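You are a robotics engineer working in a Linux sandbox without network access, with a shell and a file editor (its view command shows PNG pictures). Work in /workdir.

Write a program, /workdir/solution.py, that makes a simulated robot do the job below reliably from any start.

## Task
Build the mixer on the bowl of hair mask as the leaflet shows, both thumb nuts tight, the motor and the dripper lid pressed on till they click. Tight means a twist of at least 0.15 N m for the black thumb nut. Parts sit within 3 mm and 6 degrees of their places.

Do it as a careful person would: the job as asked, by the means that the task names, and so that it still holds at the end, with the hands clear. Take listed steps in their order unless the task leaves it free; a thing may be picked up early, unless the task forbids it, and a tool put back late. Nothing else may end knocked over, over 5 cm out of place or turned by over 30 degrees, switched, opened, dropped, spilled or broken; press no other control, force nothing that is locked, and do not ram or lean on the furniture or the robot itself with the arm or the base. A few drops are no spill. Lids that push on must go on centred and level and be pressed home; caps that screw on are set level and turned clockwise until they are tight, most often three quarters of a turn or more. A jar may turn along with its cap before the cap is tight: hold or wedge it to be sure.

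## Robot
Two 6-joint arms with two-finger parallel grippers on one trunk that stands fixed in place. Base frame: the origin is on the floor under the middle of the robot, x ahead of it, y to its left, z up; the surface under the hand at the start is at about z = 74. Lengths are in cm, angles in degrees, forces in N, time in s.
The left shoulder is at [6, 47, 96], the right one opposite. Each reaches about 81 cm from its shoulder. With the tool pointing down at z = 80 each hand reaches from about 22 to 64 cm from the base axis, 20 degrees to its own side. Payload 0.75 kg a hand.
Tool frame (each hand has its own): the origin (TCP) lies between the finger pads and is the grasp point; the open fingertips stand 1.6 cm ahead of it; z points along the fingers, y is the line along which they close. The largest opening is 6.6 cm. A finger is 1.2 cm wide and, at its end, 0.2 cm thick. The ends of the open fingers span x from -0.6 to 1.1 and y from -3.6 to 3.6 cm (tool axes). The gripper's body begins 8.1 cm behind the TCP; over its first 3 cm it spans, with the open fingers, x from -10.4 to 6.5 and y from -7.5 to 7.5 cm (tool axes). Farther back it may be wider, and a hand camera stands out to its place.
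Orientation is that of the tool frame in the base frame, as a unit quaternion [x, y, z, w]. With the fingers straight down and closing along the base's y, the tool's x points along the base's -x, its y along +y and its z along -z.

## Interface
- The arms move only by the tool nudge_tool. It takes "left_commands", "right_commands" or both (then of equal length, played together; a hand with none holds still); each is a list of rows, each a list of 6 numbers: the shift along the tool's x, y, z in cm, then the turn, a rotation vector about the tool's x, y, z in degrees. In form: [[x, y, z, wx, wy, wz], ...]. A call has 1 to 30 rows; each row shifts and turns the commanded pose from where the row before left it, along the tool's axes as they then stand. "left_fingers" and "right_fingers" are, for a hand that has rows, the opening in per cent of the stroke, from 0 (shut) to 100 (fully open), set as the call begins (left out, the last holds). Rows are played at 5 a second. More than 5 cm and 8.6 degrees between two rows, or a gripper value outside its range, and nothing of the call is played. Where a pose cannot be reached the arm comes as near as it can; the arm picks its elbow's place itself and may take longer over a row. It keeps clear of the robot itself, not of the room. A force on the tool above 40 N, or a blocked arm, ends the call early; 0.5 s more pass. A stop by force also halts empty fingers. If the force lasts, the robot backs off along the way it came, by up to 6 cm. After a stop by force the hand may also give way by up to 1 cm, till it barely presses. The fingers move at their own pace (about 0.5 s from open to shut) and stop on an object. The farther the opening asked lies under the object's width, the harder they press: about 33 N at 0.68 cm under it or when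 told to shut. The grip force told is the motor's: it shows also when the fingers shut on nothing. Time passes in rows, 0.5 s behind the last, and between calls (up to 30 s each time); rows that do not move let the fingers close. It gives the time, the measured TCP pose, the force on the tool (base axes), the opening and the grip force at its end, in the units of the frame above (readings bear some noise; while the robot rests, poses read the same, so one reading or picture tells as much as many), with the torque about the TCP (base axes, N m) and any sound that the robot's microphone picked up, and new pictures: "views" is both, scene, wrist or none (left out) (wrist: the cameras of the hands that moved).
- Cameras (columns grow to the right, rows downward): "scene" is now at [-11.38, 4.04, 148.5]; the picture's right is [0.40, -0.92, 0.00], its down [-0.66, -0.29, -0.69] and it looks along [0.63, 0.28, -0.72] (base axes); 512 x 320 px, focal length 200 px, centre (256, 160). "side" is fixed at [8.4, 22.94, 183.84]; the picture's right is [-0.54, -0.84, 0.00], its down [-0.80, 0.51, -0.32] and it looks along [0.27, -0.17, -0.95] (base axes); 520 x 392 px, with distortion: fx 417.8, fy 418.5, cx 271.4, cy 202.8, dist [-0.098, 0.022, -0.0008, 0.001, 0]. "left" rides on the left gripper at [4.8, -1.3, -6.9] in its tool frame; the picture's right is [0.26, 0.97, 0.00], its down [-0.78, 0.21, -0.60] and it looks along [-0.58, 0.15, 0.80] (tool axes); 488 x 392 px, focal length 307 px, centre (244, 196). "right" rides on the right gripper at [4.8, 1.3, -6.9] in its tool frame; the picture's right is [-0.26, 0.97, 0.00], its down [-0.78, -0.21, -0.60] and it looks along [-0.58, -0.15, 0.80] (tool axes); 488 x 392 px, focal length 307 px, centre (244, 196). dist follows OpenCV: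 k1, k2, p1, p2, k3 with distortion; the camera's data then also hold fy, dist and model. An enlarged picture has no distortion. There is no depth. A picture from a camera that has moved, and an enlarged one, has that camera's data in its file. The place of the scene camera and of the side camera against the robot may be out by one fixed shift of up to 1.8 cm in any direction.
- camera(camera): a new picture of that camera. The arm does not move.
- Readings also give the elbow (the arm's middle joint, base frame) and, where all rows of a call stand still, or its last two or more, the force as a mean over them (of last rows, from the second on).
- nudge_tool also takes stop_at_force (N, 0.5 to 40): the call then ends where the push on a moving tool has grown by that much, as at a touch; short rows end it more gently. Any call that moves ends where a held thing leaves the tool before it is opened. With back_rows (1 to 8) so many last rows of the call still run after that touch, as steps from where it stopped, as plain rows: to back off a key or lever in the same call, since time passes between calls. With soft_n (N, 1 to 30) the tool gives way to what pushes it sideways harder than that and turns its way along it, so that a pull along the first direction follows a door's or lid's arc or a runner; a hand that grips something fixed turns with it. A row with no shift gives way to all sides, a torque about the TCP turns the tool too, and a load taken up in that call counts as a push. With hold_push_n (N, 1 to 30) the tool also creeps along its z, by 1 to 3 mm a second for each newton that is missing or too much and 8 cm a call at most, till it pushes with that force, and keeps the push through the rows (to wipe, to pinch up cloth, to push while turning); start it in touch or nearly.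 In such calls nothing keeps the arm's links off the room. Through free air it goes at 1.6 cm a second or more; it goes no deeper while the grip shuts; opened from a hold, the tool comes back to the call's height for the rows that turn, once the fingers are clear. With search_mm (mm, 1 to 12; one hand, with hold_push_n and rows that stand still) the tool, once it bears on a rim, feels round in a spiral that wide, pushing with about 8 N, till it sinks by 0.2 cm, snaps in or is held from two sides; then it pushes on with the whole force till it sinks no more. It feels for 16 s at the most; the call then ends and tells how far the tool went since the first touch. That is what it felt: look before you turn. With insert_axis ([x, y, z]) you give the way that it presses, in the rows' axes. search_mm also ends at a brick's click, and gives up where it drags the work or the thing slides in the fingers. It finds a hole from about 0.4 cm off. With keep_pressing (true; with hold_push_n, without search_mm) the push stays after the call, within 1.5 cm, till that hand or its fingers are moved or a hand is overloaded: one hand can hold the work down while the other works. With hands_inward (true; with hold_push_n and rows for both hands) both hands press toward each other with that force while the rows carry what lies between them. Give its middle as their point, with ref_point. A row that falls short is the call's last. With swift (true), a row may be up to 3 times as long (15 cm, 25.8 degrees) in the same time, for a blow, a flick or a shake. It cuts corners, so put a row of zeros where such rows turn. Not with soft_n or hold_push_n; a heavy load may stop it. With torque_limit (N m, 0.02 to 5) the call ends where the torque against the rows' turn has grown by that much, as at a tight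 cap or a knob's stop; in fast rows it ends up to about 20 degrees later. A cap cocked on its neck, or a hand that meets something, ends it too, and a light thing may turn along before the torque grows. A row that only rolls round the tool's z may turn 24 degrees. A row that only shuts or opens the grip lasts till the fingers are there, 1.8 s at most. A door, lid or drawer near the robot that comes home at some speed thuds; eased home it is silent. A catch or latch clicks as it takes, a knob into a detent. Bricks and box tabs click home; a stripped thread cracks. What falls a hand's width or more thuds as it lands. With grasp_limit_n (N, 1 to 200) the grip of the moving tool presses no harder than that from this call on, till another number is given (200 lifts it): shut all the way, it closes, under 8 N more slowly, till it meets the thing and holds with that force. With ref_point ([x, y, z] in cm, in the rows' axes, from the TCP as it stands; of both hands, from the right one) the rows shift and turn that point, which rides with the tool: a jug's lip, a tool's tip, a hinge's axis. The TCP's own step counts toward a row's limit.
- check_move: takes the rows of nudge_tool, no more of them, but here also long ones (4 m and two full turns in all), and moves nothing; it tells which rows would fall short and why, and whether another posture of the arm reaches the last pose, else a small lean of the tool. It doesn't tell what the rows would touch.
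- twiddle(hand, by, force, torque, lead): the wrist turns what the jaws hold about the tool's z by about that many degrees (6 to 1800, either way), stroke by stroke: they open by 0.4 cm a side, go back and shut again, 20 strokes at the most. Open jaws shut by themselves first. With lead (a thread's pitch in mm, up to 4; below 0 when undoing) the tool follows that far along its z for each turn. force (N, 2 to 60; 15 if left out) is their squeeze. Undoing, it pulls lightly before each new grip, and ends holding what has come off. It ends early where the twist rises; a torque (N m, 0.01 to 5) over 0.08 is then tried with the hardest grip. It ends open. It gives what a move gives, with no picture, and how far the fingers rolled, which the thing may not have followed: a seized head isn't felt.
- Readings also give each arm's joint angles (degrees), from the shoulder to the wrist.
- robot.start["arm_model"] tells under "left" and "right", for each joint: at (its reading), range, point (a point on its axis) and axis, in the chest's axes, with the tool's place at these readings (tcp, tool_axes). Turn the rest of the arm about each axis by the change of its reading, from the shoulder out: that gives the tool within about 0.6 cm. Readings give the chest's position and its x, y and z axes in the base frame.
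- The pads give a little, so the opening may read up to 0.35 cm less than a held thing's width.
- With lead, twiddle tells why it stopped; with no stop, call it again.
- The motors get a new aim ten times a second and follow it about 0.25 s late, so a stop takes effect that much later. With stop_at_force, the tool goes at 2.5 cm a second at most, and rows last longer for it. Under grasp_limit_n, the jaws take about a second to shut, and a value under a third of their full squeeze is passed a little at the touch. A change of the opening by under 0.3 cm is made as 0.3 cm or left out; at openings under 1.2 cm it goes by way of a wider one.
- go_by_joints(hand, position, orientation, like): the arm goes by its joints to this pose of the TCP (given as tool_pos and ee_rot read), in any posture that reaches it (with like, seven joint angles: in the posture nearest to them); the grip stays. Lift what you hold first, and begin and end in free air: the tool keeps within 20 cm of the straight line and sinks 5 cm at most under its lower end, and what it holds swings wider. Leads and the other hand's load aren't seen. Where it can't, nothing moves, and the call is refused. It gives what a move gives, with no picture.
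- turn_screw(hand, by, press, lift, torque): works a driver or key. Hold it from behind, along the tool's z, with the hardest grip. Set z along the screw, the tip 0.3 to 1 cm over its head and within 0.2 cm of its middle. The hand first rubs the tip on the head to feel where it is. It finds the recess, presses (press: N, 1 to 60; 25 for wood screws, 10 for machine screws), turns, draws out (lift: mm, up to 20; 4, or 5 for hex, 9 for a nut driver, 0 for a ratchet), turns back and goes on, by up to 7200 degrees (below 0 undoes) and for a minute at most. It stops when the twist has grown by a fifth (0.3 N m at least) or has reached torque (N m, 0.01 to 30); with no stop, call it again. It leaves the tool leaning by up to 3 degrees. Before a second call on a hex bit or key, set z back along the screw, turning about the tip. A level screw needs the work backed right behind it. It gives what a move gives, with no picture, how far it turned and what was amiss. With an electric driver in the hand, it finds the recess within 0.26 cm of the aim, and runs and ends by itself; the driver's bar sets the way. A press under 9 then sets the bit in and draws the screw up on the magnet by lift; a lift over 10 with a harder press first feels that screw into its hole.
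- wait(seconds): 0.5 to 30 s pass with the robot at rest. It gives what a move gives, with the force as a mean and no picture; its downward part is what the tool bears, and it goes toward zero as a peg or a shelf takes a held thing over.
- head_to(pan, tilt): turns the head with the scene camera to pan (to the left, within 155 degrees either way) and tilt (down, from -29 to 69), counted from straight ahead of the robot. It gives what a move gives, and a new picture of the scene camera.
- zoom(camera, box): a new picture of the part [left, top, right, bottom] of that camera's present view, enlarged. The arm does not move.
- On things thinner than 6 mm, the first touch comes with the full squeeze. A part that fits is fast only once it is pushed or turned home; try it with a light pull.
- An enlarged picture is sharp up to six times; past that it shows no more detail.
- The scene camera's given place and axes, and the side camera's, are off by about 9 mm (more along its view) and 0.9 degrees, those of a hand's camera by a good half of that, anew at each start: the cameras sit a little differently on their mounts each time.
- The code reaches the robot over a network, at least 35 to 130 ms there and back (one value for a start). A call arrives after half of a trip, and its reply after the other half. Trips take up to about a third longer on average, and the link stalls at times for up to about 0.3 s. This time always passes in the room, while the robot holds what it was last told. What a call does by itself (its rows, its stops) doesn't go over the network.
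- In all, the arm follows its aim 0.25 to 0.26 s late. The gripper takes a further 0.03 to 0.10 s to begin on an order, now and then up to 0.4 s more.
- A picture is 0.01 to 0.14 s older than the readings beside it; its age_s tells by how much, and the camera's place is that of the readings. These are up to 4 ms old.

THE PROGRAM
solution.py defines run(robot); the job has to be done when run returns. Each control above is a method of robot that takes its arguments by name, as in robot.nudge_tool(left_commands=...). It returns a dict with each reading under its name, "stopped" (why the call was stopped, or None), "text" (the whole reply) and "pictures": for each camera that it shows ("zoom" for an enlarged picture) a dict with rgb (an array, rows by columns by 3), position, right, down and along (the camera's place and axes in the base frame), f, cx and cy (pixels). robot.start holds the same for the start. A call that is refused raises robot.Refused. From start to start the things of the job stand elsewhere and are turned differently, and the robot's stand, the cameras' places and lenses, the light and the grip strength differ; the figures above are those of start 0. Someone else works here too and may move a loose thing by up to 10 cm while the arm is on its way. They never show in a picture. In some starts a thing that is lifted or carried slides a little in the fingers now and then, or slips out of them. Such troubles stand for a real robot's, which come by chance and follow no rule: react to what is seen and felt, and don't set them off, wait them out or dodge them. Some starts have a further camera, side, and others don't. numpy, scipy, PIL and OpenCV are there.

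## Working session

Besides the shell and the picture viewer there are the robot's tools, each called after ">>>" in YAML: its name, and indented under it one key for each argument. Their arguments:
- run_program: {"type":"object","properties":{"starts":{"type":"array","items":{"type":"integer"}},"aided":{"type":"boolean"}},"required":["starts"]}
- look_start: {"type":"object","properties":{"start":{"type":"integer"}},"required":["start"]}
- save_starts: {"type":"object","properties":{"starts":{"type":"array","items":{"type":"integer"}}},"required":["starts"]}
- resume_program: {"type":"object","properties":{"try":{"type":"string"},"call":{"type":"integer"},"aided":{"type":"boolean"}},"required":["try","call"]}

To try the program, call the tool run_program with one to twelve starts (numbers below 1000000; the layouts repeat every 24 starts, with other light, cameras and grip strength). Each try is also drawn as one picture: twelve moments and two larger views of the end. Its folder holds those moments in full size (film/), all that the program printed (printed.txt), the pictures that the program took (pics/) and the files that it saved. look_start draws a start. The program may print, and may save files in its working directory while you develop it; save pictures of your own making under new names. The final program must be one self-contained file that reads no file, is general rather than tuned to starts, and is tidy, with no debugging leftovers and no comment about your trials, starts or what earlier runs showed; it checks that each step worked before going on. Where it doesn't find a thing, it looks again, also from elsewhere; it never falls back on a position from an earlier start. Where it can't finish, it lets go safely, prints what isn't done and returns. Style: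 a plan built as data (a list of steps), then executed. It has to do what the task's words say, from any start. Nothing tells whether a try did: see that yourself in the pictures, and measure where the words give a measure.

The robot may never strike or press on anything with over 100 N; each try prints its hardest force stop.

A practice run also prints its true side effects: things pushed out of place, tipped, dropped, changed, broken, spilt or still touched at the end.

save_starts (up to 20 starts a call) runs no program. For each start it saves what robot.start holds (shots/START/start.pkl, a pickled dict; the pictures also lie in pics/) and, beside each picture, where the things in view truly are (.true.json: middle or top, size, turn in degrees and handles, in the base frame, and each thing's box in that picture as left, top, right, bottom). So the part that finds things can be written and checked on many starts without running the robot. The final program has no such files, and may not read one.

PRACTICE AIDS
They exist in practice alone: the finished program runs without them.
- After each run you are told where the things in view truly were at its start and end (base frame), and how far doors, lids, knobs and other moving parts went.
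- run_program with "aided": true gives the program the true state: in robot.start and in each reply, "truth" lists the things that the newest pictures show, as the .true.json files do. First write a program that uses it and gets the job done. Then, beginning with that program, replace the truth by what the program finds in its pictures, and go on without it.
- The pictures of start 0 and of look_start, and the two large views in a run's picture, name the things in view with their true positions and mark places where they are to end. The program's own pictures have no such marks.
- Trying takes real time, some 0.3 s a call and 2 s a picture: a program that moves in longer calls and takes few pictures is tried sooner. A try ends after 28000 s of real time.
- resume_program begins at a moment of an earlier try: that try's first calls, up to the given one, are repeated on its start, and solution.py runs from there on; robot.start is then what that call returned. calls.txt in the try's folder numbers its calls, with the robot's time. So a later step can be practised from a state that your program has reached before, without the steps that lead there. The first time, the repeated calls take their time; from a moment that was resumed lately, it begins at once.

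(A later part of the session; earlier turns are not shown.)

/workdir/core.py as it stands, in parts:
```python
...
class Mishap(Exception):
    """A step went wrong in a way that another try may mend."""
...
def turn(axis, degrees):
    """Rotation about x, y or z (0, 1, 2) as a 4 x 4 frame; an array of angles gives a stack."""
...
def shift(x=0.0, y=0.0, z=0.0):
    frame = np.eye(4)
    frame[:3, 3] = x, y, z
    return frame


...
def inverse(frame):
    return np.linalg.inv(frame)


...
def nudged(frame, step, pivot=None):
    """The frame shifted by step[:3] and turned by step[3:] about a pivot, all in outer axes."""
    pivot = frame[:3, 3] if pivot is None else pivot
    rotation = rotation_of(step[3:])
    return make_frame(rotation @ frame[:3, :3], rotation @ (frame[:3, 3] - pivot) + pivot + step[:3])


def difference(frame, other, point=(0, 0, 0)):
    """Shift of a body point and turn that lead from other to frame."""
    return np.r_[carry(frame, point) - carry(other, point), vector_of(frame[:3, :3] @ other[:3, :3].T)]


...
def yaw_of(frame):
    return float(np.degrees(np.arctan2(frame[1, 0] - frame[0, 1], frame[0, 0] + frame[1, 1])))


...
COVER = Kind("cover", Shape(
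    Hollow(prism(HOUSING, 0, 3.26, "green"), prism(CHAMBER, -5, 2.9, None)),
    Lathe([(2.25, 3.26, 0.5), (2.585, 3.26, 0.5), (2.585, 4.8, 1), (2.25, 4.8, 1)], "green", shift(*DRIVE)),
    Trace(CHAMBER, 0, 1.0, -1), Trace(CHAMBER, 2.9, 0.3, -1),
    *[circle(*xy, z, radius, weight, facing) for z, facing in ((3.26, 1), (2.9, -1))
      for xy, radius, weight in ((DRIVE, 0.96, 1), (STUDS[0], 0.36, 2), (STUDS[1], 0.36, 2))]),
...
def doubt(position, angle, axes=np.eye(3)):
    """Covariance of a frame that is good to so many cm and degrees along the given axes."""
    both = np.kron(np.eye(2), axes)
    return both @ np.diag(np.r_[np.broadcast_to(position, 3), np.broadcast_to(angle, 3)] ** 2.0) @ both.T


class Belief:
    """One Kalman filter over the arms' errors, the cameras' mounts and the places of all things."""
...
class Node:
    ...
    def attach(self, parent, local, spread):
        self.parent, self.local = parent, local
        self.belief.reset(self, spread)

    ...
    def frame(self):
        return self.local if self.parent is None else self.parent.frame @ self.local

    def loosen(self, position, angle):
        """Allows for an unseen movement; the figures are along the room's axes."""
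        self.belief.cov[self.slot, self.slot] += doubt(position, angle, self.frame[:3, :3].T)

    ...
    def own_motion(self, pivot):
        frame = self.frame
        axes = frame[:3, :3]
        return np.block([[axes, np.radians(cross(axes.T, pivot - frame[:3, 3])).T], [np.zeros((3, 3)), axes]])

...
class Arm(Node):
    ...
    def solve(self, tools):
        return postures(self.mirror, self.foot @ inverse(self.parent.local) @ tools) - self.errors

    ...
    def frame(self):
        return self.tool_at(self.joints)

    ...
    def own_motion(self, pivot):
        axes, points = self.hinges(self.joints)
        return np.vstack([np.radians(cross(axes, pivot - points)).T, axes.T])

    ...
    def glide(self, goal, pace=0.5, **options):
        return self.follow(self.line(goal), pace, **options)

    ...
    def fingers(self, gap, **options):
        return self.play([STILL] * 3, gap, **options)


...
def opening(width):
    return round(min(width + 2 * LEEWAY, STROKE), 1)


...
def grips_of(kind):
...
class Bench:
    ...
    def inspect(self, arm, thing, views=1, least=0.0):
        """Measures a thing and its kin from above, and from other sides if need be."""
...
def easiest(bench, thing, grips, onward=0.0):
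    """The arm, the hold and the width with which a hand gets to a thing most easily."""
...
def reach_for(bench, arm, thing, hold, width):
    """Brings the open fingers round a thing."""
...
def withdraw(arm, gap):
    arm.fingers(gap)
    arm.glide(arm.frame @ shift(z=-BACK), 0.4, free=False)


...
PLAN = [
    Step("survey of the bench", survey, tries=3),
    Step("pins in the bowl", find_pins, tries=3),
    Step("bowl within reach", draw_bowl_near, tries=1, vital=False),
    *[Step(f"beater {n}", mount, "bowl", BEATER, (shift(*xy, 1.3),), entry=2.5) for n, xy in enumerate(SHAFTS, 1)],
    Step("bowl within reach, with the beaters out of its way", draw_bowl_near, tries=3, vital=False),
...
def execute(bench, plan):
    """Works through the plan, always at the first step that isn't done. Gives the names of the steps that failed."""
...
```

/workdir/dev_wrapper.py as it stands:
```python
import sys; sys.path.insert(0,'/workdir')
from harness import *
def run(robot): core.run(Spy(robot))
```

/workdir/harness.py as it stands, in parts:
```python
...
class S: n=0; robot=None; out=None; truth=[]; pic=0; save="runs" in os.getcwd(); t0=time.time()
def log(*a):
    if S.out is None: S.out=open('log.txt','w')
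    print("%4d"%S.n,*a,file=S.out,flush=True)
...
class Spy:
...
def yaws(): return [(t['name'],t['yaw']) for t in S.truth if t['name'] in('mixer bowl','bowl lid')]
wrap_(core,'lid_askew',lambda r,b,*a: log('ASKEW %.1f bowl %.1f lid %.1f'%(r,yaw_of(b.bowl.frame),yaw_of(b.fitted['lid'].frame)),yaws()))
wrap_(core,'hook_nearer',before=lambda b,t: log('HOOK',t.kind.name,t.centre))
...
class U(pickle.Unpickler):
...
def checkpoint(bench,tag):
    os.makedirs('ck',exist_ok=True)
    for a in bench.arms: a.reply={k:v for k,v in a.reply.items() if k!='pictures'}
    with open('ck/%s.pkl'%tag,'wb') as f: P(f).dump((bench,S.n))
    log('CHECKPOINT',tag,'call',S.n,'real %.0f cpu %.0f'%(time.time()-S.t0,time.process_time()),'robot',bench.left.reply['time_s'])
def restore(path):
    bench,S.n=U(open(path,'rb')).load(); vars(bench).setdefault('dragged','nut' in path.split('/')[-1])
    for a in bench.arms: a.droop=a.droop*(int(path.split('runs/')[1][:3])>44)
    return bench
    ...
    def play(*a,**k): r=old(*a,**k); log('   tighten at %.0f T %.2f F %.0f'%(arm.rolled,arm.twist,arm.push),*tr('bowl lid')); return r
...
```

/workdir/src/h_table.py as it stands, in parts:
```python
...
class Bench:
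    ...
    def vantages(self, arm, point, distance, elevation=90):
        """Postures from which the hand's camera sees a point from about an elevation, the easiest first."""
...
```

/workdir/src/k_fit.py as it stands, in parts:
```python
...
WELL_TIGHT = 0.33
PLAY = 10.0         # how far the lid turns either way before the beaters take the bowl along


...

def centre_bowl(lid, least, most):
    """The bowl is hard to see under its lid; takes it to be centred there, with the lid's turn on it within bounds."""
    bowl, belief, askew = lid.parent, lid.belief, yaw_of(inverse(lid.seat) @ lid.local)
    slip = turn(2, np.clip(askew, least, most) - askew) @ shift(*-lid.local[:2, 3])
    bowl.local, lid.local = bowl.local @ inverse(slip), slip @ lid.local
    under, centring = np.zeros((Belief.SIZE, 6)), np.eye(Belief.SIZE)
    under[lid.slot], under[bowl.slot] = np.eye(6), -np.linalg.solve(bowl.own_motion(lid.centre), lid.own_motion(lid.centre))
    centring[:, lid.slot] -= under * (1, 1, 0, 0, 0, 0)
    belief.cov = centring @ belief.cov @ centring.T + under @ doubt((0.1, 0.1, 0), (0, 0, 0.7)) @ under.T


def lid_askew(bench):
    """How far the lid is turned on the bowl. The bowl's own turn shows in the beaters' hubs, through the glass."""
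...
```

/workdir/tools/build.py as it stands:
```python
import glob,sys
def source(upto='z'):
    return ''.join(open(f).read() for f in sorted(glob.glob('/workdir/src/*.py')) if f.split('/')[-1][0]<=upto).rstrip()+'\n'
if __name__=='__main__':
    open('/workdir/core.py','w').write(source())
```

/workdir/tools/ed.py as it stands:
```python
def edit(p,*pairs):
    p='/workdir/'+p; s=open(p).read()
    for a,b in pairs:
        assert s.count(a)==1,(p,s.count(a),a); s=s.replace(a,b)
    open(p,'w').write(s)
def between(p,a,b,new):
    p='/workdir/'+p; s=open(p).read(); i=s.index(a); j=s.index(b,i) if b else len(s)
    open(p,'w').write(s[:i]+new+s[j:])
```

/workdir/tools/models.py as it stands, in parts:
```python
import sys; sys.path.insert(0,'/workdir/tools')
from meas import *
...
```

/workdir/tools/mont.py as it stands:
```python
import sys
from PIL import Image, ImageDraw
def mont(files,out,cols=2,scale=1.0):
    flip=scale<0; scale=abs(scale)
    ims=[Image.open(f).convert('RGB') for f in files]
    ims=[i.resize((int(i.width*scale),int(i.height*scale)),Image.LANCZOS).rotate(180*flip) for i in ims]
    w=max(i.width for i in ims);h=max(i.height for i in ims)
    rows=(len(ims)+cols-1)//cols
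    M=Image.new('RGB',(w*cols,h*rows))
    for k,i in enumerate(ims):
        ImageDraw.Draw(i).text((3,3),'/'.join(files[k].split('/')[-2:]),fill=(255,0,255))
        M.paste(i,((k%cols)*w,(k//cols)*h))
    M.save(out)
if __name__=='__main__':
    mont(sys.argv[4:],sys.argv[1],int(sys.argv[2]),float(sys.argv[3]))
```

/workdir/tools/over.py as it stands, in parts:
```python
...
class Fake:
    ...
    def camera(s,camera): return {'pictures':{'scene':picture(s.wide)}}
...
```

```bash
cd /workdir; for r in 053_start49 054_start104 054_start113 055_start100 055_start105 058_start122 058_start102 055_start110; do echo == $r; grep -h "moved mixer\|CHECKPOINT lid call\|CHECKPOINT bowl within\|CHECKPOINT cover\|CHECKPOINT thumb nut . tight\|ASKEW" runs/$r/log.txt | sed 's/ call .*//; s/CHECKPOINT//; s/moved mixer bowl//; s/, 78.4//g;s/\[(.*//' | cut -c1-70 | tr '\n' ';' | tr -s ' ' | cut -c1-800; echo; done
```

```text
== 053_start49
 57 bowl within reach; 126 bowl within reach, with the beaters out of its way; 167 lid; 432 cover; 633 thumb nut 1 tight; 714 [38.7, 21.0] -114.0 -> [38.0, 20.5] -107.0; 784 thumb nut 2 tight; 820 ASKEW -8.7 bowl 72.1 lid 63.4 ; 828 [38.0, 20.5] -107.0 -> [38.1, 21.0] -104.0; 836 ASKEW 1.5 bowl 68.2 lid 69.7 ;1102 ASKEW 0.6 bowl 69.7 lid 70.4 ;

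== 054_start104
 70 [56.7, 18.2] 8.0 -> [56.5, 18.0] 5.0; 71 [56.5, 18.0] 5.0 -> [50.6, 21.7, 78.6] 5.0; 78 bowl within reach; 155 bowl within reach, with the beaters out of its way; 191 lid; 427 cover; 567 [50.6, 21.7, 78.6] 5.0 -> [50.6, 21.5] 4.0; 628 thumb nut 1 tight; 676 [50.6, 21.5] 4.0 -> [50.8, 21.9] -1.0; 763 thumb nut 2 tight; 784 ASKEW -9.7 bowl -2.2 lid 168.1 ; 800 ASKEW 0.6 bowl -2.5 lid 178.2 ;1053 ASKEW -0.1 bowl -1.9 lid 178.0 ;

== 054_start113
 58 bowl within reach; 126 bowl within reach, with the beaters out of its way; 168 lid; 483 cover; 627 thumb nut 1 tight; 766 [39.9, 20.2] -129.0 -> [40.0, 21.8] -144.0; 819 thumb nut 2 tight; 849 ASKEW -11.2 bowl 34.2 lid -157.0 ; 866 ASKEW -1.0 bowl 34.8 lid -146.2 ;1113 ASKEW -2.3 bowl 35.0 lid -147.3 ;

== 055_start100
 59 bowl within reach; 136 bowl within reach, with the beaters out of its way; 178 lid; 474 cover; 563 [49.3, 14.9] 76.0 -> [49.6, 15.3] 81.0; 572 [49.6, 15.3] 81.0 -> [49.8, 15.5] 83.0; 607 thumb nut 1 tight; 739 thumb nut 2 tight; 765 ASKEW -9.6 bowl 80.6 lid 70.9 ; 781 ASKEW -1.8 bowl 81.8 lid 80.0 ;1032 ASKEW -2.3 bowl 82.0 lid 79.7 ;

== 055_start105
 73 [53.5, 12.5] -173.0 -> [47.7, 16.7, 78.6] -172.0; 80 bowl within reach; 155 bowl within reach, with the beaters out of its way; 197 lid; 373 [47.7, 16.7, 78.6] -172.0 -> [48.0, 16.6] -170.0; 426 cover; 524 [48.0, 16.6] -170.0 -> [47.7, 16.3] -174.0; 558 thumb nut 1 tight; 682 thumb nut 2 tight; 710 ASKEW -11.8 bowl 4.5 lid 172.7 ; 727 ASKEW -0.9 bowl 5.6 lid -175.3 ;1007 ASKEW -0.3 bowl 5.3 lid -175.0 ;

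== 058_start122
 61 bowl within reach; 131 bowl within reach, with the beaters out of its way; 165 lid; 417 cover; 537 [42.6, 12.9] -102.0 -> [43.1, 13.1] -106.0; 539 [43.1, 13.1] -106.0 -> [43.6, 13.2, 78.5] -111.0; 545 thumb nut 1 tight; 674 thumb nut 2 tight; 712 ASKEW -11.0 bowl 74.5 lid -116.6 ; 737 ASKEW 0.5 bowl 74.0 lid -105.5 ; 915 ASKEW -0.5 bowl 73.2 lid -107.3 ;

== 058_start102
 75 bowl within reach; 228 bowl within reach, with the beaters out of its way; 266 lid; 539 cover; 639 thumb nut 1 tight; 767 thumb nut 2 tight; 792 ASKEW -10.2 bowl 61.2 lid -129.0 ; 809 ASKEW 1.1 bowl 59.8 lid -119.1 ;1100 ASKEW 3.2 bowl 58.8 lid -118.0 ;

== 055_start110
 61 bowl within reach; 135 bowl within reach, with the beaters out of its way; 176 lid; 459 cover; 529 [42.9, 15.8] -176.0 -> [42.7, 15.6] -178.0; 581 thumb nut 1 tight; 694 thumb nut 2 tight; 721 ASKEW -8.6 bowl -0.0 lid 171.4 ; 736 ASKEW -1.5 bowl 0.5 lid 179.0 ; 779 [42.7, 15.6] -178.0 -> [42.5, 15.4, 78.6] -179.0; 980 ASKEW -1.1 bowl 1.0 lid 179.9 ;
```

```bash
cd /workdir; ls runs/059_start136/pics | tail -14; ls runs/059_start136/m | tail -5; cat src/d_view.py | sed -n 1,140p
```

```text
910_zoom.json
910_zoom.png
912_zoom.json
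912_zoom.png
925_zoom.json
925_zoom.png
927_zoom.json
927_zoom.png
928_zoom.json
928_zoom.png
930_zoom.json
930_zoom.png
931_zoom.json
931_zoom.png
0874_lid.jpg
0875_beater.jpg
0877_cover.jpg
0877_lid.jpg
0878_beater.jpg
# ---------------------------------------------------------------- pictures and edge fitting

# the ranges of red against green, blue against green and brightness, as logarithms and against the white table
TINTS = {"wood": ((0.17, 0.27), (-0.55, -0.32), (-0.45, 0.2)), "steel": ((0.01, 0.17), (-0.3, -0.02), (-0.55, -0.18)),
         "blue": ((-0.7, -0.2), (0.3, 0.8), (-2.5, -0.6)), "mask": ((0.03, 0.09), (-0.45, -0.3), (-0.1, 0.25)),
         "grey": ((-0.05, 0.02), (0.02, 0.11), (-0.75, -0.38)), "green": ((-0.4, -0.17), (-0.3, -0.1), (-1.0, -0.1)),
         "red": ((0.7, 1.4), (-0.45, 0.05), (-0.7, 0.15)), "white": ((-0.03, 0.0), (0.0, 0.05), (0.05, 0.4)),
         "yellow": ((0.15, 0.4), (-2.2, -0.8), (-1.0, 0.2)), "cream": ((0.01, 0.06), (-0.16, -0.07), (-0.1, 0.4)),
         "orange": ((0.45, 0.9), (-1.3, -0.3), (-0.8, 0.3)), "black": ((-0.05, 0.08), (-0.12, 0.1), (-4.0, -0.8))}
TINT_SLACK = (0.04, 0.06, 0.14)
SCATTER = 1.3 * (np.arange(500)[:, None] * (0.7549, 0.5698) % 1) - 0.15


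def gather(maps, layers, places, weights, span):
    """The weighted sum of the maps' values at the places, for every shift of up to span."""
    votes = np.zeros((2 * span + 1, 2 * span + 1), np.float32)
    for layer, (x, y), weight in zip(layers, np.round(places).astype(int) - span, np.float32(weights)):
        patch = maps[layer, max(y, 0):y + 2 * span + 1, max(x, 0):x + 2 * span + 1]
        votes[max(-y, 0):, max(-x, 0):][:patch.shape[0], :patch.shape[1]] += weight * patch
    return votes


class View:
    """One picture, the frame of its camera and the bodies that may stand in its way."""

    def __init__(self, picture, frame):
        self.rgb = np.asarray(picture["rgb"])
        self.f, self.centre = float(picture["f"]), np.array([picture["cx"], picture["cy"]], float) - 0.5
        self.size = np.array(self.rgb.shape[1::-1])
        self.frame, self.screens = frame, []
        self.forget()

    @property
    def eye(self):
        return self.frame[:3, 3]

    def forget(self):
        self.tensors, self.maps = {}, {}

    def project(self, points):
        local = (np.asarray(points, float) - self.eye) @ self.frame[:3, :3]
        return local[..., :2] / np.maximum(local[..., 2:], 0.1) * self.f + self.centre

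    def rays(self, pixels):
        flat = (np.atleast_2d(pixels) - self.centre) / self.f
        return unit(np.c_[flat, np.ones(len(flat))]) @ self.frame[:3, :3].T

    def on_level(self, pixel, z):
        ray = self.rays(pixel)[0]
        return self.eye + ray * (z - self.eye[2]) / min(ray[2], -0.05)

    def holds(self, pixels, margin=3):
        return ((pixels > margin) & (pixels < self.size - 1 - margin)).all(-1)

    def scale(self, point):
        """Pixels to the centimetre at a point."""
        return self.f / max((point - self.eye) @ self.frame[:3, 2], 1.0)

    def tensor(self, blur):
        """Products of the colour gradients, in units of the picture's grain."""
        if blur not in self.tensors:
            image = cv2.GaussianBlur(np.sqrt(self.rgb.astype(np.float32) + 8), (0, 0), blur)
            grey = image.mean(2, keepdims=True)
            image = 1.6 * image - 0.6 * grey
            gx, gy = cv2.Sobel(image, cv2.CV_32F, 1, 0), cv2.Sobel(image, cv2.CV_32F, 0, 1)
            tensor = np.dstack([cv2.transform(p, np.ones((1, 3))) for p in (gx * gx, gx * gy, gy * gy)])
            grain = max(float(np.percentile((tensor[::3, ::3, 0] + tensor[::3, ::3, 2]), 40)), 0.02 / blur ** 2)
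            self.tensors[blur] = tensor / grain
        return self.tensors[blur]

    def outline(self, shape, frame, count=400):
        """The shape's edges that the camera sees: points, pixels, normals in the picture, weights."""
        spacing = max(shape.radius * 16 / count, 2.0 / self.scale(carry(frame, shape.centre)))
        points, along, weights = shape.edges(carry(inverse(frame), self.eye), spacing)
        points, along = carry(frame, points), along @ frame[:3, :3].T
        pixels = self.project(points)
        keep = self.holds(pixels)
        points, along, weights, pixels = points[keep], along[keep], weights[keep], pixels[keep]
        if len(points):
            tangent = self.project(points + 0.01 * along) - pixels
            weights = weights * np.minimum(np.linalg.norm(tangent, axis=1) / (0.007 * self.scale(points.mean(0))), 1)
            normals = unit(tangent)[:, ::-1] * (1, -1)
            far = np.linalg.norm(points - self.eye, axis=1)
            aside = [self.rays(pixels + side * 0.012 * self.f / far[:, None] * normals) for side in (1, -1)]
            own = depth_along([(shape, frame)], self.eye, np.vstack(aside)).reshape(2, -1).max(0)
            keep = (own > far - 0.06) & (depth_along(self.screens, self.eye, self.rays(pixels)) > far - 0.1)
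            return points[keep], pixels[keep], normals[keep], weights[keep]
        return points, pixels, pixels, weights

    def ridges(self, pixels, normals, reach, blur):
        """Edge strength (0 to 1) and place of the edges met along each normal."""
        offsets = np.arange(-np.ceil(reach / blur) - 1, np.ceil(reach / blur) + 2) * blur
        spots = (pixels[:, None] + offsets[:, None] * normals[:, None]).astype(np.float32)
        xx, xy, yy = np.moveaxis(cv2.remap(self.tensor(blur), spots, None, cv2.INTER_LINEAR), 2, 0)
        nx, ny = normals[:, :1], normals[:, 1:]
        across = np.maximum(xx * nx * nx + 2 * xy * nx * ny + yy * ny * ny, 0)
        slope = np.sqrt(across)
        before, here, after = slope[:, :-2], slope[:, 1:-1], slope[:, 2:]
        strength = (across / (across + 30) * (across / (xx + yy + 1e-6)) ** 6)[:, 1:-1]
        fine = np.clip(0.5 * (before - after) / np.minimum(before - 2 * here + after, -1e-6), -0.5, 0.5)
        return np.where((here > before) & (here >= after), strength, 0), offsets[1:-1] + fine * blur

    def edge_maps(self, stride):
        """For each of eight directions, how near each place of a coarse grid is to an edge of that direction."""
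        if stride not in self.maps:
            xx, xy, yy = np.moveaxis(self.tensor(1.0 if stride < 3 else 2.0), 2, 0)
            maps = []
            for angle in np.radians(np.arange(8) * 22.5):
                c, s = np.float32([np.cos(angle), np.sin(angle)])
                across = np.maximum(xx * (c * c) + xy * (2 * c * s) + yy * (s * s), 0)
                share = np.square(across / (xx + yy + 1e-6))
                strength = cv2.GaussianBlur(across / (across + 60) * share * share, (0, 0), 0.6 * stride)
                maps.append(strength[::stride, ::stride])
            maps = np.array(maps)
            self.maps[stride] = maps - 0.5 * maps.mean(0)
        return self.maps[stride]

    def edge_votes(self, shape, frame, span, stride):
        """For each shift on the coarse grid, how well the shape's edges fit the picture: those along it and those across."""
        _, pixels, normals, weights = self.outline(shape, frame, 110)
        bins = np.round(np.degrees(np.arctan2(normals[:, 1], normals[:, 0])) / 22.5).astype(int) % 8
        along = np.abs(normals @ np.linalg.eigh((normals.T * weights) @ normals)[1][:, 1]) > 0.8
        maps = self.edge_maps(stride)
        return np.array([gather(maps, bins[some], pixels[some] / stride, weights[some] / (weights[some].sum() + 2), span)
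                         for some in (along, ~along)])

    def slide(self, shape, frame, radius, stride):
        """Slides the shape's outline over the picture, by up to radius pixels. Gives the best match and its frame."""
        span = int(radius / stride) + 1
        votes = self.edge_votes(shape, frame, span, stride).mean(0)
        centre = carry(frame, shape.centre)
        ray = self.rays(self.project(centre) + stride * (np.array(cheapest(-votes))[::-1] - span))[0]
        swing = np.r_[0, 0, 0, turn_between(centre - self.eye, ray)]
        return float(votes.max()), nudged(frame, swing, self.eye) if votes.any() else frame

    def tint_maps(self, stride):
        """For each of the tints, how well each place of a coarse grid matches it. The table and the boards tell the light."""
        if ("tints", stride) not in self.maps:
            image = cv2.blur(self.rgb, (stride + 1, stride + 1))[::stride, ::stride]
            red, green, blue = np.moveaxis(np.log(image.astype(np.float32) + 6), 2, 0)
```

```bash
cd /workdir; python3 tools/mont.py /tmp/a.png 2 1.4 runs/059_start136/pics/928_zoom.png runs/059_start136/pics/931_zoom.png; cat runs/059_start136/pics/931_zoom.json | cut -c1-400; sed -n 160,218p src/d_view.py; cat tools/replay.py | head -40
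```

```text
{"position": [53.9, 46.66, 93.74], "right": [0.7406, 0.1033, -0.664], "down": [0.6446, -0.3887, 0.6584], "along": [-0.1901, -0.9156, -0.3545], "f": 1064.2, "cx": 309.3, "cy": 378.4, "age_s": 0.101}
        corners = self.project(carry(frame, shape.hull))
        pixels = corners.min(0) + np.ptp(corners, axis=0) * SCATTER
        pixels = pixels[self.holds(pixels)]
        if not len(pixels):
            return np.zeros((2 * span + 1, 2 * span + 1), np.float32)
        rays = self.rays(pixels)
        depths = shape.hit(carry(inverse(frame), self.eye), rays @ frame[:3, :3])
        far = np.minimum(depths.min(0), length(carry(frame, shape.centre) - self.eye))
        open_view = depth_along(self.screens, self.eye, rays) > far
        on = np.isfinite(depths.min(0))
        tints = np.array([list(TINTS).index(solid.colour) for solid in shape.opaque])[depths.argmin(0)]
        tints[~on] = np.bincount(tints[on], minlength=1).argmax()
        used = np.where(on, np.cumsum(on), np.cumsum(~on)) <= 65
        weights = open_view * np.where(on, 1 / (1 + (on & used & open_view).sum()), -0.5 / (1 + (~on & used).sum()))
        return gather(self.tint_maps(stride), tints[used], pixels[used] / stride, weights[used], span)

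    def slopes(self, points, pixels, normals, pivot):
        """Pixels that each edge point moves along its normal for a shift (cm) and turn (degrees)."""
        depth = (points - self.eye) @ self.frame[:3, 2]
        local = np.c_[normals, -(normals * (pixels - self.centre)).sum(1) / self.f] * (self.f / depth)[:, None]
        push = local @ self.frame[:3, :3].T
        return np.c_[push, np.radians(cross(points - pivot, push))]


@dataclass
class Fit:
    frame: np.ndarray
    score: float = 0.0
    seen: float = 0.0
    worst: float = 0.0   # the score of the edges of the direction that fits least
    spread: np.ndarray = field(default_factory=lambda: np.eye(6) * 100)


def fit_edges(view, shape, frame, firm, reaches, guess=None):
    """Moves the shape until its edges lie on the picture's edges, held to the guess by the information matrix firm."""
    guess = frame if guess is None else guess
    for reach in reaches:
        centre = carry(frame, shape.centre)
        points, pixels, normals, weights = view.outline(shape, frame)
        if not len(points):
            return Fit(frame)
        slopes = view.slopes(points, pixels, normals, centre)
        strength, place = view.ridges(pixels, normals, reach, 2.0 if reach > 9 else 1.0)
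        step, away = np.zeros(6), difference(frame, guess, shape.centre)
        share = weights * min(1.0, 80 / weights.sum())
        for width in np.geomspace(0.6 * reach, max(0.25 * reach, 0.6), 5):
            pull = strength * np.exp(-0.5 * ((place - (slopes @ step)[:, None]) / width) ** 2)
            total = pull.sum(1)
            trust = share * total / (total + 0.15) / max(0.5 * width, 0.5) ** 2
            information = slopes.T @ (slopes * trust[:, None]) + firm
            aim = (pull * place).sum(1) / (total + 1e-9)
            step = np.linalg.solve(information, slopes.T @ (trust * aim) - firm @ away)
        frame = nudged(frame, step, centre)
    match = (strength * np.exp(-0.5 * ((place - (slopes @ step)[:, None]) / 0.9) ** 2)).max(1)
    facing = weights * (ring(1.0, 12)[:6] @ normals.T) ** 4
    worst = (facing @ match / (facing.sum(1) + 2)).min()
    return Fit(frame, float(match @ weights / weights.sum()), float(weights.sum()), float(worst), np.linalg.inv(information))


"""Offline helpers: recorded pictures of a run by call number."""
import sys,os; sys.path.insert(0,'/workdir'); os.chdir('/tmp')
from harness import *
import harness
from PIL import Image
harness.log=lambda *a: print(*a)
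def pictures(run):
    calls=[int(l.split()[0]) for l in open('/workdir/runs/%s/calls.txt'%run) if l.split()[-1]=='zoom']
    files=sorted(glob.glob('/workdir/runs/%s/pics/*_zoom.png'%run),key=lambda f:int(os.path.basename(f).split('_')[0]))
    return dict(zip(calls[::-1],files[::-1]))
def picture(f): return dict(json.load(open(f[:-3]+'json')),rgb=np.array(Image.open(f).convert('RGB')))
def feed(b,run,calls):
    P=pictures(run); q=list(calls)
    def snap(arm,things=(),most=5.0):
        p=picture(P[q.pop(0)]); arm.note_picture(p); return View(p,arm.camera.frame)
    b.snap=snap; b.tour=lambda arm,point,d,count,e=90: iter(range(count))
```

View /tmp/a.png

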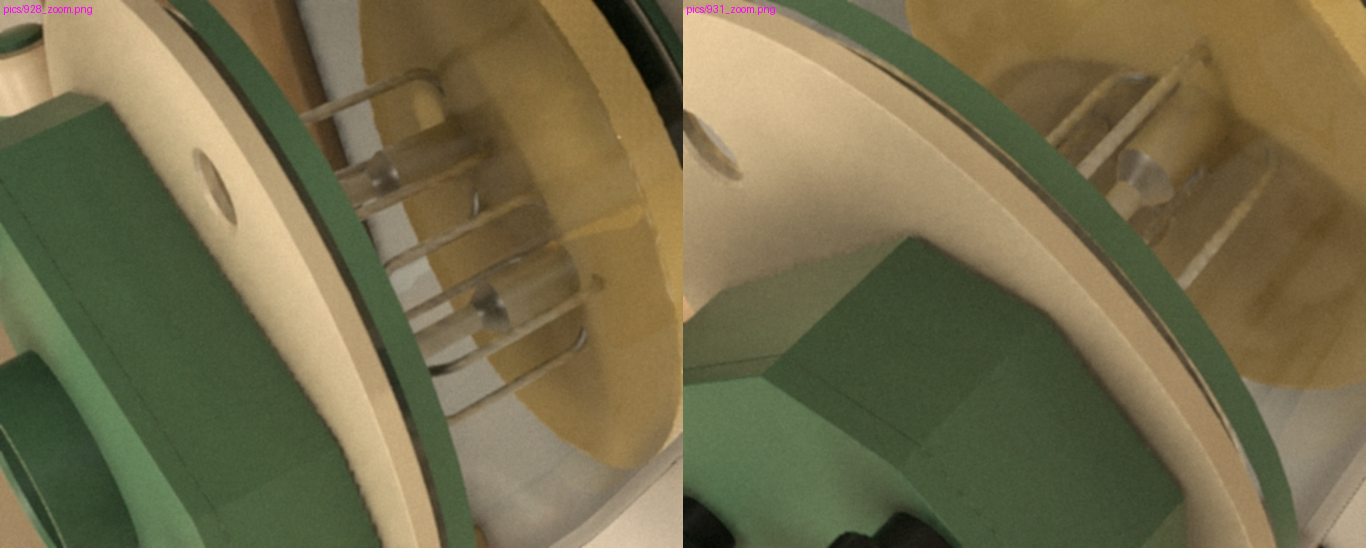

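```bash
cd /workdir; cat > exp3.py <<'E'
from harness import *
def go(robot,path,plan):
    robot=Spy(robot); b=restore('/workdir/runs/%s/ck/thumb nut 1 still tight.pkl'%path)
    cover,lid=b.fitted['cover'],b.fitted['lid']
    b.inspect(b.left,cover)
    arm,hold,width=easiest(b,cover,grips_of(COVER)); reach_for(b,arm,cover,hold,width)
    def show(tag):
        robot.camera(camera='scene')
        T={t['name']:t for t in S.truth}
        print(tag,'hand %.1f'%difference(arm.frame,start)[5],'lid',T['bowl lid']['yaw'],T['bowl lid']['centre'][2],'bowl',T['mixer bowl']['yaw'],'rel',(T['bowl lid']['yaw']-T['mixer bowl']['yaw']+90)%180-90,'F',np.round(arm.reply[arm.side+'_force']),'T',arm.twist)
    arm.fingers(0); start=arm.frame; show('shut')
    for angle in plan:
        if angle=='open':
            arm.fingers(opening(width)); show('open'); arm.fingers(0); continue
        goal=nudged(start,np.r_[0,0,0,0,0,angle],lid.frame[:3,3])
        arm.glide(goal,0.1,free=False); show('%d'%angle)
E
cat > solution.py <<'E'
import sys; sys.path.insert(0,'/workdir')
import exp3
def run(robot): exp3.go(robot,'059_start136',[-3,-6,-9,-12,'open',-6,0,6,12,18,21,24,27,30,33,'open',24,12,0,-3,-6,-9,'open'])
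E
```

```text
(no output)
```

>>> resume_program:
  try: "059_start136"
  call: 856
  aided: true

```text
start 136: the program ran to its end; ended at 1827 s after 59 calls; force stops 0; side effects: mixer cover is still touched; picture: runs/061_start136/film.png
truly, at the start (base frame, cm): mixer bowl middle [43.5, 21.4, 78.4], turned -120.0 degrees; wire beater middle [42.5, 66.6, 80.0], turned 162.0 degrees; grey bush middle [31.5, 66.3, 75.5], turned -167.0 degrees; orange gear middle [46.3, 4.2, 75.6], turned -105.0 degrees; wire beater middle [32.6, 47.6, 80.0], turned -29.0 degrees; grey bush middle [31.7, 55.2, 75.5], turned -151.0 degrees; orange gear middle [36.9, -17.7, 75.6], turned 18.0 degrees; bowl lid middle [49.4, 47.1, 77.5], turned 146.0 degrees; blue gear middle [30.4, -19.5, 76.1], turned -70.0 degrees; gear cover middle [38.5, -6.0, 77.2], turned -8.0 degrees; oil dripper middle [59.9, 7.9, 77.1], turned -101.0 degrees; red drip pin middle [55.5, -12.5, 78.7], turned -90.0 degrees; black thumb nut middle [64.5, -7.1, 75.0], turned 137.0 degrees; black thumb nut middle [50.3, -12.5, 75.8], turned -136.0 degrees; cordless motor middle [49.2, -18.0, 77.0], turned 171.0 degrees; dripper lid middle [53.7, -2.1, 75.5], turned -135.0 degrees
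truly, at the end (base frame, cm): mixer bowl middle [43.4, 20.4, 78.4], turned -133.0 degrees; bowl lid middle [43.4, 20.4, 84.7], turned -145.0 degrees; blue gear middle [44.6, 16.7, 85.5], turned -149.0 degrees; gear cover middle [44.4, 19.0, 85.8], turned -145.0 degrees; oil dripper middle [59.9, 7.9, 77.1], turned -101.0 degrees; red drip pin middle [55.7, -13.3, 78.4], turned -156.0 degrees; black thumb nut middle [44.4, -20.7, 75.9], turned 9.0 degrees; black thumb nut middle [39.1, 16.9, 87.6], turned 23.0 degrees; cordless motor middle [49.9, -17.3, 77.0], turned 81.0 degrees; dripper lid middle [55.5, -5.6, 75.5], turned -142.0 degrees; parts board middle [45.9, -9.0, 77.3], turned -96.0 degrees; leaflet middle [79.8, 34.3, 87.3], turned -105.0 degrees; parts board middle [45.5, 53.6, 75.4], turned -90.0 degrees
shut hand 0.0 lid -140.0 84.7 bowl -130.0 rel -10.0 F [ 6. -4.  8.] T 0.01
-3 hand -2.4 lid -142.0 84.7 bowl -130.0 rel -12.0 F [ 5. -4. -6.] T 0.14
-6 hand -5.0 lid -144.0 84.7 bowl -130.0 rel -14.0 F [ 17. -12.  -1.] T 0.14
-9 hand -7.5 lid -147.0 84.7 bowl -130.0 rel -17.0 F [ 16. -12.  -2.] T 0.28
-12 hand -10.4 lid -150.0 84.8 bowl -132.0 rel -18.0 F [12. -9. -2.] T 0.33
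open hand -9.1 lid -143.0 84.7 bowl -132.0 rel -11.0 F [ 2. -2.  0.] T 0.04
-6 hand -6.6 lid -141.0 84.7 bowl -132.0 rel -9.0 F [-8.  5.  2.] T -0.06
0 hand -0.6 lid -135.0 84.7 bowl -132.0 rel -3.0 F [-15.   9.  -0.] T -0.02
6 hand 5.7 lid -128.0 84.8 bowl -132.0 rel 4.0 F [-10.   6.   2.] T 0.01
12 hand 11.0 lid -123.0 84.8 bowl -131.0 rel 8.0 F [-5.  2.  5.] T -0.07
18 hand 16.6 lid -117.0 84.8 bowl -131.0 rel 14.0 F [-2.  1.  4.] T -0.14
21 hand 18.8 lid -115.0 84.8 bowl -130.0 rel 15.0 F [-8.  4.  4.] T -0.24
24 hand 21.1 lid -113.0 84.8 bowl -130.0 rel 17.0 F [-0. -1.  7.] T -0.33
27 hand 24.7 lid -110.0 84.8 bowl -126.0 rel 16.0 F [-13.   8.   2.] T -0.32
30 hand 27.7 lid -107.0 84.7 bowl -125.0 rel 18.0 F [ 16. -12.  -2.] T -0.33
33 hand 29.8 lid -105.0 84.8 bowl -123.0 rel 18.0 F [-16.   9.   0.] T -0.36
open hand 32.8 lid -115.0 84.7 bowl -123.0 rel 8.0 F [-12.   7.   0.] T -0.02
24 hand 25.7 lid -121.0 84.7 bowl -123.0 rel 2.0 F [ 9. -5.  9.] T 0.22
12 hand 12.0 lid -135.0 84.9 bowl -125.0 rel -10.0 F [13. -8. -3.] T 0.08
0 hand 1.6 lid -145.0 84.9 bowl -127.0 rel -18.0 F [ 19. -14.  -3.] T 0.31
-3 hand -1.8 lid -148.0 84.9 bowl -132.0 rel -16.0 F [ 16. -11.  -2.] T 0.21
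-6 hand -4.4 lid -151.0 84.8 bowl -133.0 rel -18.0 F [ 3. -3. -5.] T 0.29
-9 hand -6.6 lid -153.0 84.8 bowl -133.0 rel -20.0 F [ 16. -13.  -2.] T 0.38
open hand -5.8 lid -145.0 84.7 bowl -133.0 rel -12.0 F [ 2. -1.  1.] T 0.05
```

```bash
cd /workdir; cat > /tmp/e2.py <<'E'
import sys; sys.path.insert(0,'/workdir/tools')
from ed import *
edit('src/k_fit.py',('''PLAY = 10.0         # how far the lid turns either way before the beaters take the bowl along
''','''PLAY = 11.0         # how far the lid turns either way on the bowl; from farther, the beaters make it spring back
'''))
between('src/k_fit.py','def centre_bowl(',None,'''def lid_askew(bench, least=-PLAY, most=PLAY):
    """Measures the lid's turn on the bowl, within bounds. The bowl is hard to see there, and is taken to be centred."""
    bowl, lid, belief = bench.bowl, bench.fitted["lid"], bench.belief
    bench.inspect(bench.left, bench.fitted["cover"], 2)
    seen = yaw_of(inverse(lid.seat) @ lid.local)
    askew = float(np.clip(seen, least, most))
    slip = turn(2, askew - seen) @ shift(*-lid.local[:2, 3])
    bowl.local, lid.local = bowl.local @ inverse(slip), slip @ lid.local
    under, centring = np.zeros((Belief.SIZE, 6)), np.eye(Belief.SIZE)
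    under[lid.slot], under[bowl.slot] = np.eye(6), -np.linalg.solve(bowl.own_motion(lid.centre), lid.own_motion(lid.centre))
    centring[:, lid.slot] -= under * (1, 1, 0, 0, 0, least == most)
    belief.cov = centring @ belief.cov @ centring.T + under @ doubt((0.1, 0.1, 0), (0, 0, 0.5)) @ under.T
    return askew


def turn_lid(bench, handle, askew, goal):
    """Takes what stands on the lid, and turns the lid about its middle from one angle on the bowl to another."""
    lid = bench.fitted["lid"]
    arm, hold, width = easiest(bench, handle, grips_of(handle.kind))
    reach_for(bench, arm, handle, hold, width)
    arm.fingers(0)
    tool = nudged(arm.frame, np.r_[0, 0, 0, 0, 0, goal - askew], lid.frame[:3, 3])
    for pace in (0.1, 0.5):
        arm.glide(tool, pace, free=False)
    withdraw(arm, opening(width))
    lid.attach(bench.bowl, lid.seat @ turn(2, np.clip(goal, -PLAY, PLAY)), doubt((0.15, 0.15, 0.05), (0.3, 0.3, 3.0)))


def turn_lid_back(bench, step):
    """Tightening drags the lid round on the bowl. Turns it on to the end of its play, and from there back to the middle."""
    handle, askew = bench.fitted[step.base], lid_askew(bench, -PLAY, 3 - PLAY)
    turn_lid(bench, handle, askew, askew - 7)
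    turn_lid(bench, handle, lid_askew(bench, -PLAY, -PLAY), 0.0)


def square_lid(bench, step):
    handle = bench.fitted[step.base]
    for attempt in range(4):
        askew = lid_askew(bench)
        if abs(askew) < (2.5 if attempt < 2 else 4):
            return
        if attempt < 3:
            turn_lid(bench, handle, askew, 0.0)
    raise Mishap("the lid stays askew")

''')
edit('src/k_fit.py',("if abs(askew) < (2.5 if attempt < 2 else 4):","if abs(askew) < (2.5 if handle.kind is COVER and attempt < 2 else 3.5):"))
E
python3 /tmp/e2.py; grep -n "elevation" src/*.py | cut -c1-150; grep -n "tour(" src/*.py | cut -c1-140
```

```text
src/h_table.py:237:    def vantages(self, arm, point, distance, elevation=90):
src/h_table.py:238:        """Postures from which the hand's camera sees a point from about an elevation, the easiest first."""
src/h_table.py:248:        cost += (360 / elevation * (np.sin(np.radians(elevation)) - back[:, 2])) ** 2 / 4
src/h_table.py:252:    def tour(self, arm, point, distance, count, elevation=90):
src/h_table.py:254:        options = self.vantages(arm, point, distance, elevation)
src/h_table.py:256:        cost = np.linspace(0, 90 / elevation, len(options))
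src/h_table.py:252:    def tour(self, arm, point, distance, count, elevation=90):
src/h_table.py:267:        for _ in self.tour(arm, thing.centre, 15 + thing.kind.shape.radius, views + 2):
src/h_takestock.py:126:            for _ in bench.tour(arm, point, 21, 1):
src/h_takestock.py:210:    for _ in bench.tour(arm, bowl.centre, 23, 3):
src/h_takestock.py:230:    for _ in bench.tour(arm, thing.centre, 15 + thing.kind.shape.radius, 2):
```

```bash
cd /workdir; cat > /tmp/e3.py <<'E'
import sys; sys.path.insert(0,'/workdir/tools')
from ed import *
edit('src/k_fit.py',
('''def lid_askew(bench, least=-PLAY, most=PLAY):
    """Measures the lid's turn on the bowl, within bounds. The bowl is hard to see there, and is taken to be centred."""''',
'''def lid_askew(bench, dragged=False):
    """Measures the lid's turn on the bowl. The bowl is hard to see there, and is taken to be centred and within the play."""'''),
("askew = float(np.clip(seen, least, most))","askew = -PLAY if dragged else float(np.clip(seen, -PLAY, PLAY))"),
("0, 0, 0, least == most)","0, 0, 0, dragged)"),
('''    handle, askew = bench.fitted[step.base], lid_askew(bench, -PLAY, 3 - PLAY)
    turn_lid(bench, handle, askew, askew - 7)
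    turn_lid(bench, handle, lid_askew(bench, -PLAY, -PLAY), 0.0)
''','''    for goal in (-PLAY - 7, 0.0):
        turn_lid(bench, bench.fitted[step.base], lid_askew(bench, dragged=True), goal)
'''))
edit('src/h_table.py',
('''    def vantages(self, arm, point, distance, elevation=90):
        """Postures from which the hand's camera sees a point from about an elevation, the easiest first."""''','''    def vantages(self, arm, point, distance):
        """Postures from which the hand's camera sees a point from above, the easiest first."""'''),
("cost += (360 / elevation * (np.sin(np.radians(elevation)) - back[:, 2])) ** 2 / 4","cost += 4 * (1 - back[:, 2]) ** 2"),
("def tour(self, arm, point, distance, count, elevation=90):","def tour(self, arm, point, distance, count):"),
("self.vantages(arm, point, distance, elevation)","self.vantages(arm, point, distance)"),
("np.linspace(0, 90 / elevation, len(options))","np.linspace(0, 1, len(options))"))
edit('harness.py',("lambda r,b,*a: log('ASKEW","lambda r,b,*a,**k: log('ASKEW"))
E
python3 /tmp/e3.py; python3 tools/build.py; python3 tools/lint.py; cat > solution.py <<'E'
import sys; sys.path.insert(0,'/workdir')
from harness import *
def run(robot):
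    robot=Spy(robot); b=restore('/workdir/runs/059_start136/ck/thumb nut 1 still tight.pkl')
    b.bowl.local=shift(0.6,-1.1)@b.bowl.local@turn(2,-10); b.bowl.loosen((0.3,0.3,0),(0,0,2))
    n=[s.name for s in PLAN].index('motor')
    log('undone',execute(b,PLAN[:n]))
E
```

```text
unused run
local unused survey step
local unused find_pins step
local unused draw_bowl_near step
undefined set()
lines 2969 {120: 71, 130: 0, 140: 0, 145: 0, 150: 0}
```

>>> resume_program:
  try: "059_start136"
  call: 856
  aided: true

```text
start 136: the program ran to its end; ended at 1779 s after 32 calls; force stops 0; side effects: none; picture: runs/062_start136/film.png
truly, at the start (base frame, cm): mixer bowl middle [43.5, 21.4, 78.4], turned -120.0 degrees; wire beater middle [42.5, 66.6, 80.0], turned 162.0 degrees; grey bush middle [31.5, 66.3, 75.5], turned -167.0 degrees; orange gear middle [46.3, 4.2, 75.6], turned -105.0 degrees; wire beater middle [32.6, 47.6, 80.0], turned -29.0 degrees; grey bush middle [31.7, 55.2, 75.5], turned -151.0 degrees; orange gear middle [36.9, -17.7, 75.6], turned 18.0 degrees; bowl lid middle [49.4, 47.1, 77.5], turned 146.0 degrees; blue gear middle [30.4, -19.5, 76.1], turned -70.0 degrees; gear cover middle [38.5, -6.0, 77.2], turned -8.0 degrees; oil dripper middle [59.9, 7.9, 77.1], turned -101.0 degrees; red drip pin middle [55.5, -12.5, 78.7], turned -90.0 degrees; black thumb nut middle [64.5, -7.1, 75.0], turned 137.0 degrees; black thumb nut middle [50.3, -12.5, 75.8], turned -136.0 degrees; cordless motor middle [49.2, -18.0, 77.0], turned 171.0 degrees; dripper lid middle [53.7, -2.1, 75.5], turned -135.0 degrees
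truly, at the end (base frame, cm): mixer bowl middle [44.2, 20.5, 78.4], turned -130.0 degrees; bowl lid middle [44.0, 20.3, 84.7], turned -130.0 degrees; blue gear middle [46.1, 17.0, 85.5], turned -134.0 degrees; gear cover middle [45.3, 19.2, 85.8], turned -131.0 degrees; oil dripper middle [59.9, 7.9, 77.1], turned -101.0 degrees; red drip pin middle [55.7, -13.3, 78.4], turned -156.0 degrees; black thumb nut middle [44.4, -20.7, 75.9], turned 9.0 degrees; black thumb nut middle [40.8, 15.9, 87.6], turned 37.0 degrees; cordless motor middle [49.9, -17.3, 77.0], turned 81.0 degrees; dripper lid middle [55.5, -5.6, 75.5], turned -142.0 degrees; leaflet middle [79.8, 34.3, 87.3], turned -105.0 degrees; parts board middle [45.5, 53.6, 75.4], turned -90.0 degrees; parts board middle [45.9, -9.0, 77.3], turned -96.0 degrees
```

```bash
cd /workdir; grep -h "CHECKPOINT\|MISHAP\|ASKEW\|fingers\|!" runs/062_start136/log.txt | cut -c1-170
```

```text
 860 ASKEW -11.0 bowl 51.1 lid -139.9 [('mixer bowl', -130.0), ('bowl lid', -140.0)]
 866   fingers left 0 -> 5.07 32.7
 869   fingers left 6.2 -> 6.15 0.1
 874 ASKEW -11.0 bowl 49.8 lid -141.2 [('mixer bowl', -130.0), ('bowl lid', -141.0)]
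 880   fingers left 0 -> 5.07 32.6
 883   fingers left 6.2 -> 6.15 0.1
 884 CHECKPOINT lid turned back call 884 real 152 cpu 6 robot 1773.8
 888 ASKEW -0.3 bowl 49.7 lid -130.6 [('mixer bowl', -130.0), ('bowl lid', -130.0)]
 888 CHECKPOINT lid square on the bowl call 888 real 159 cpu 8 robot 1779.2
```

```bash
cd /workdir; cp -r src src_063; cp dev_wrapper.py solution.py; rm -f exp3.py
```

```text
(no output)
```

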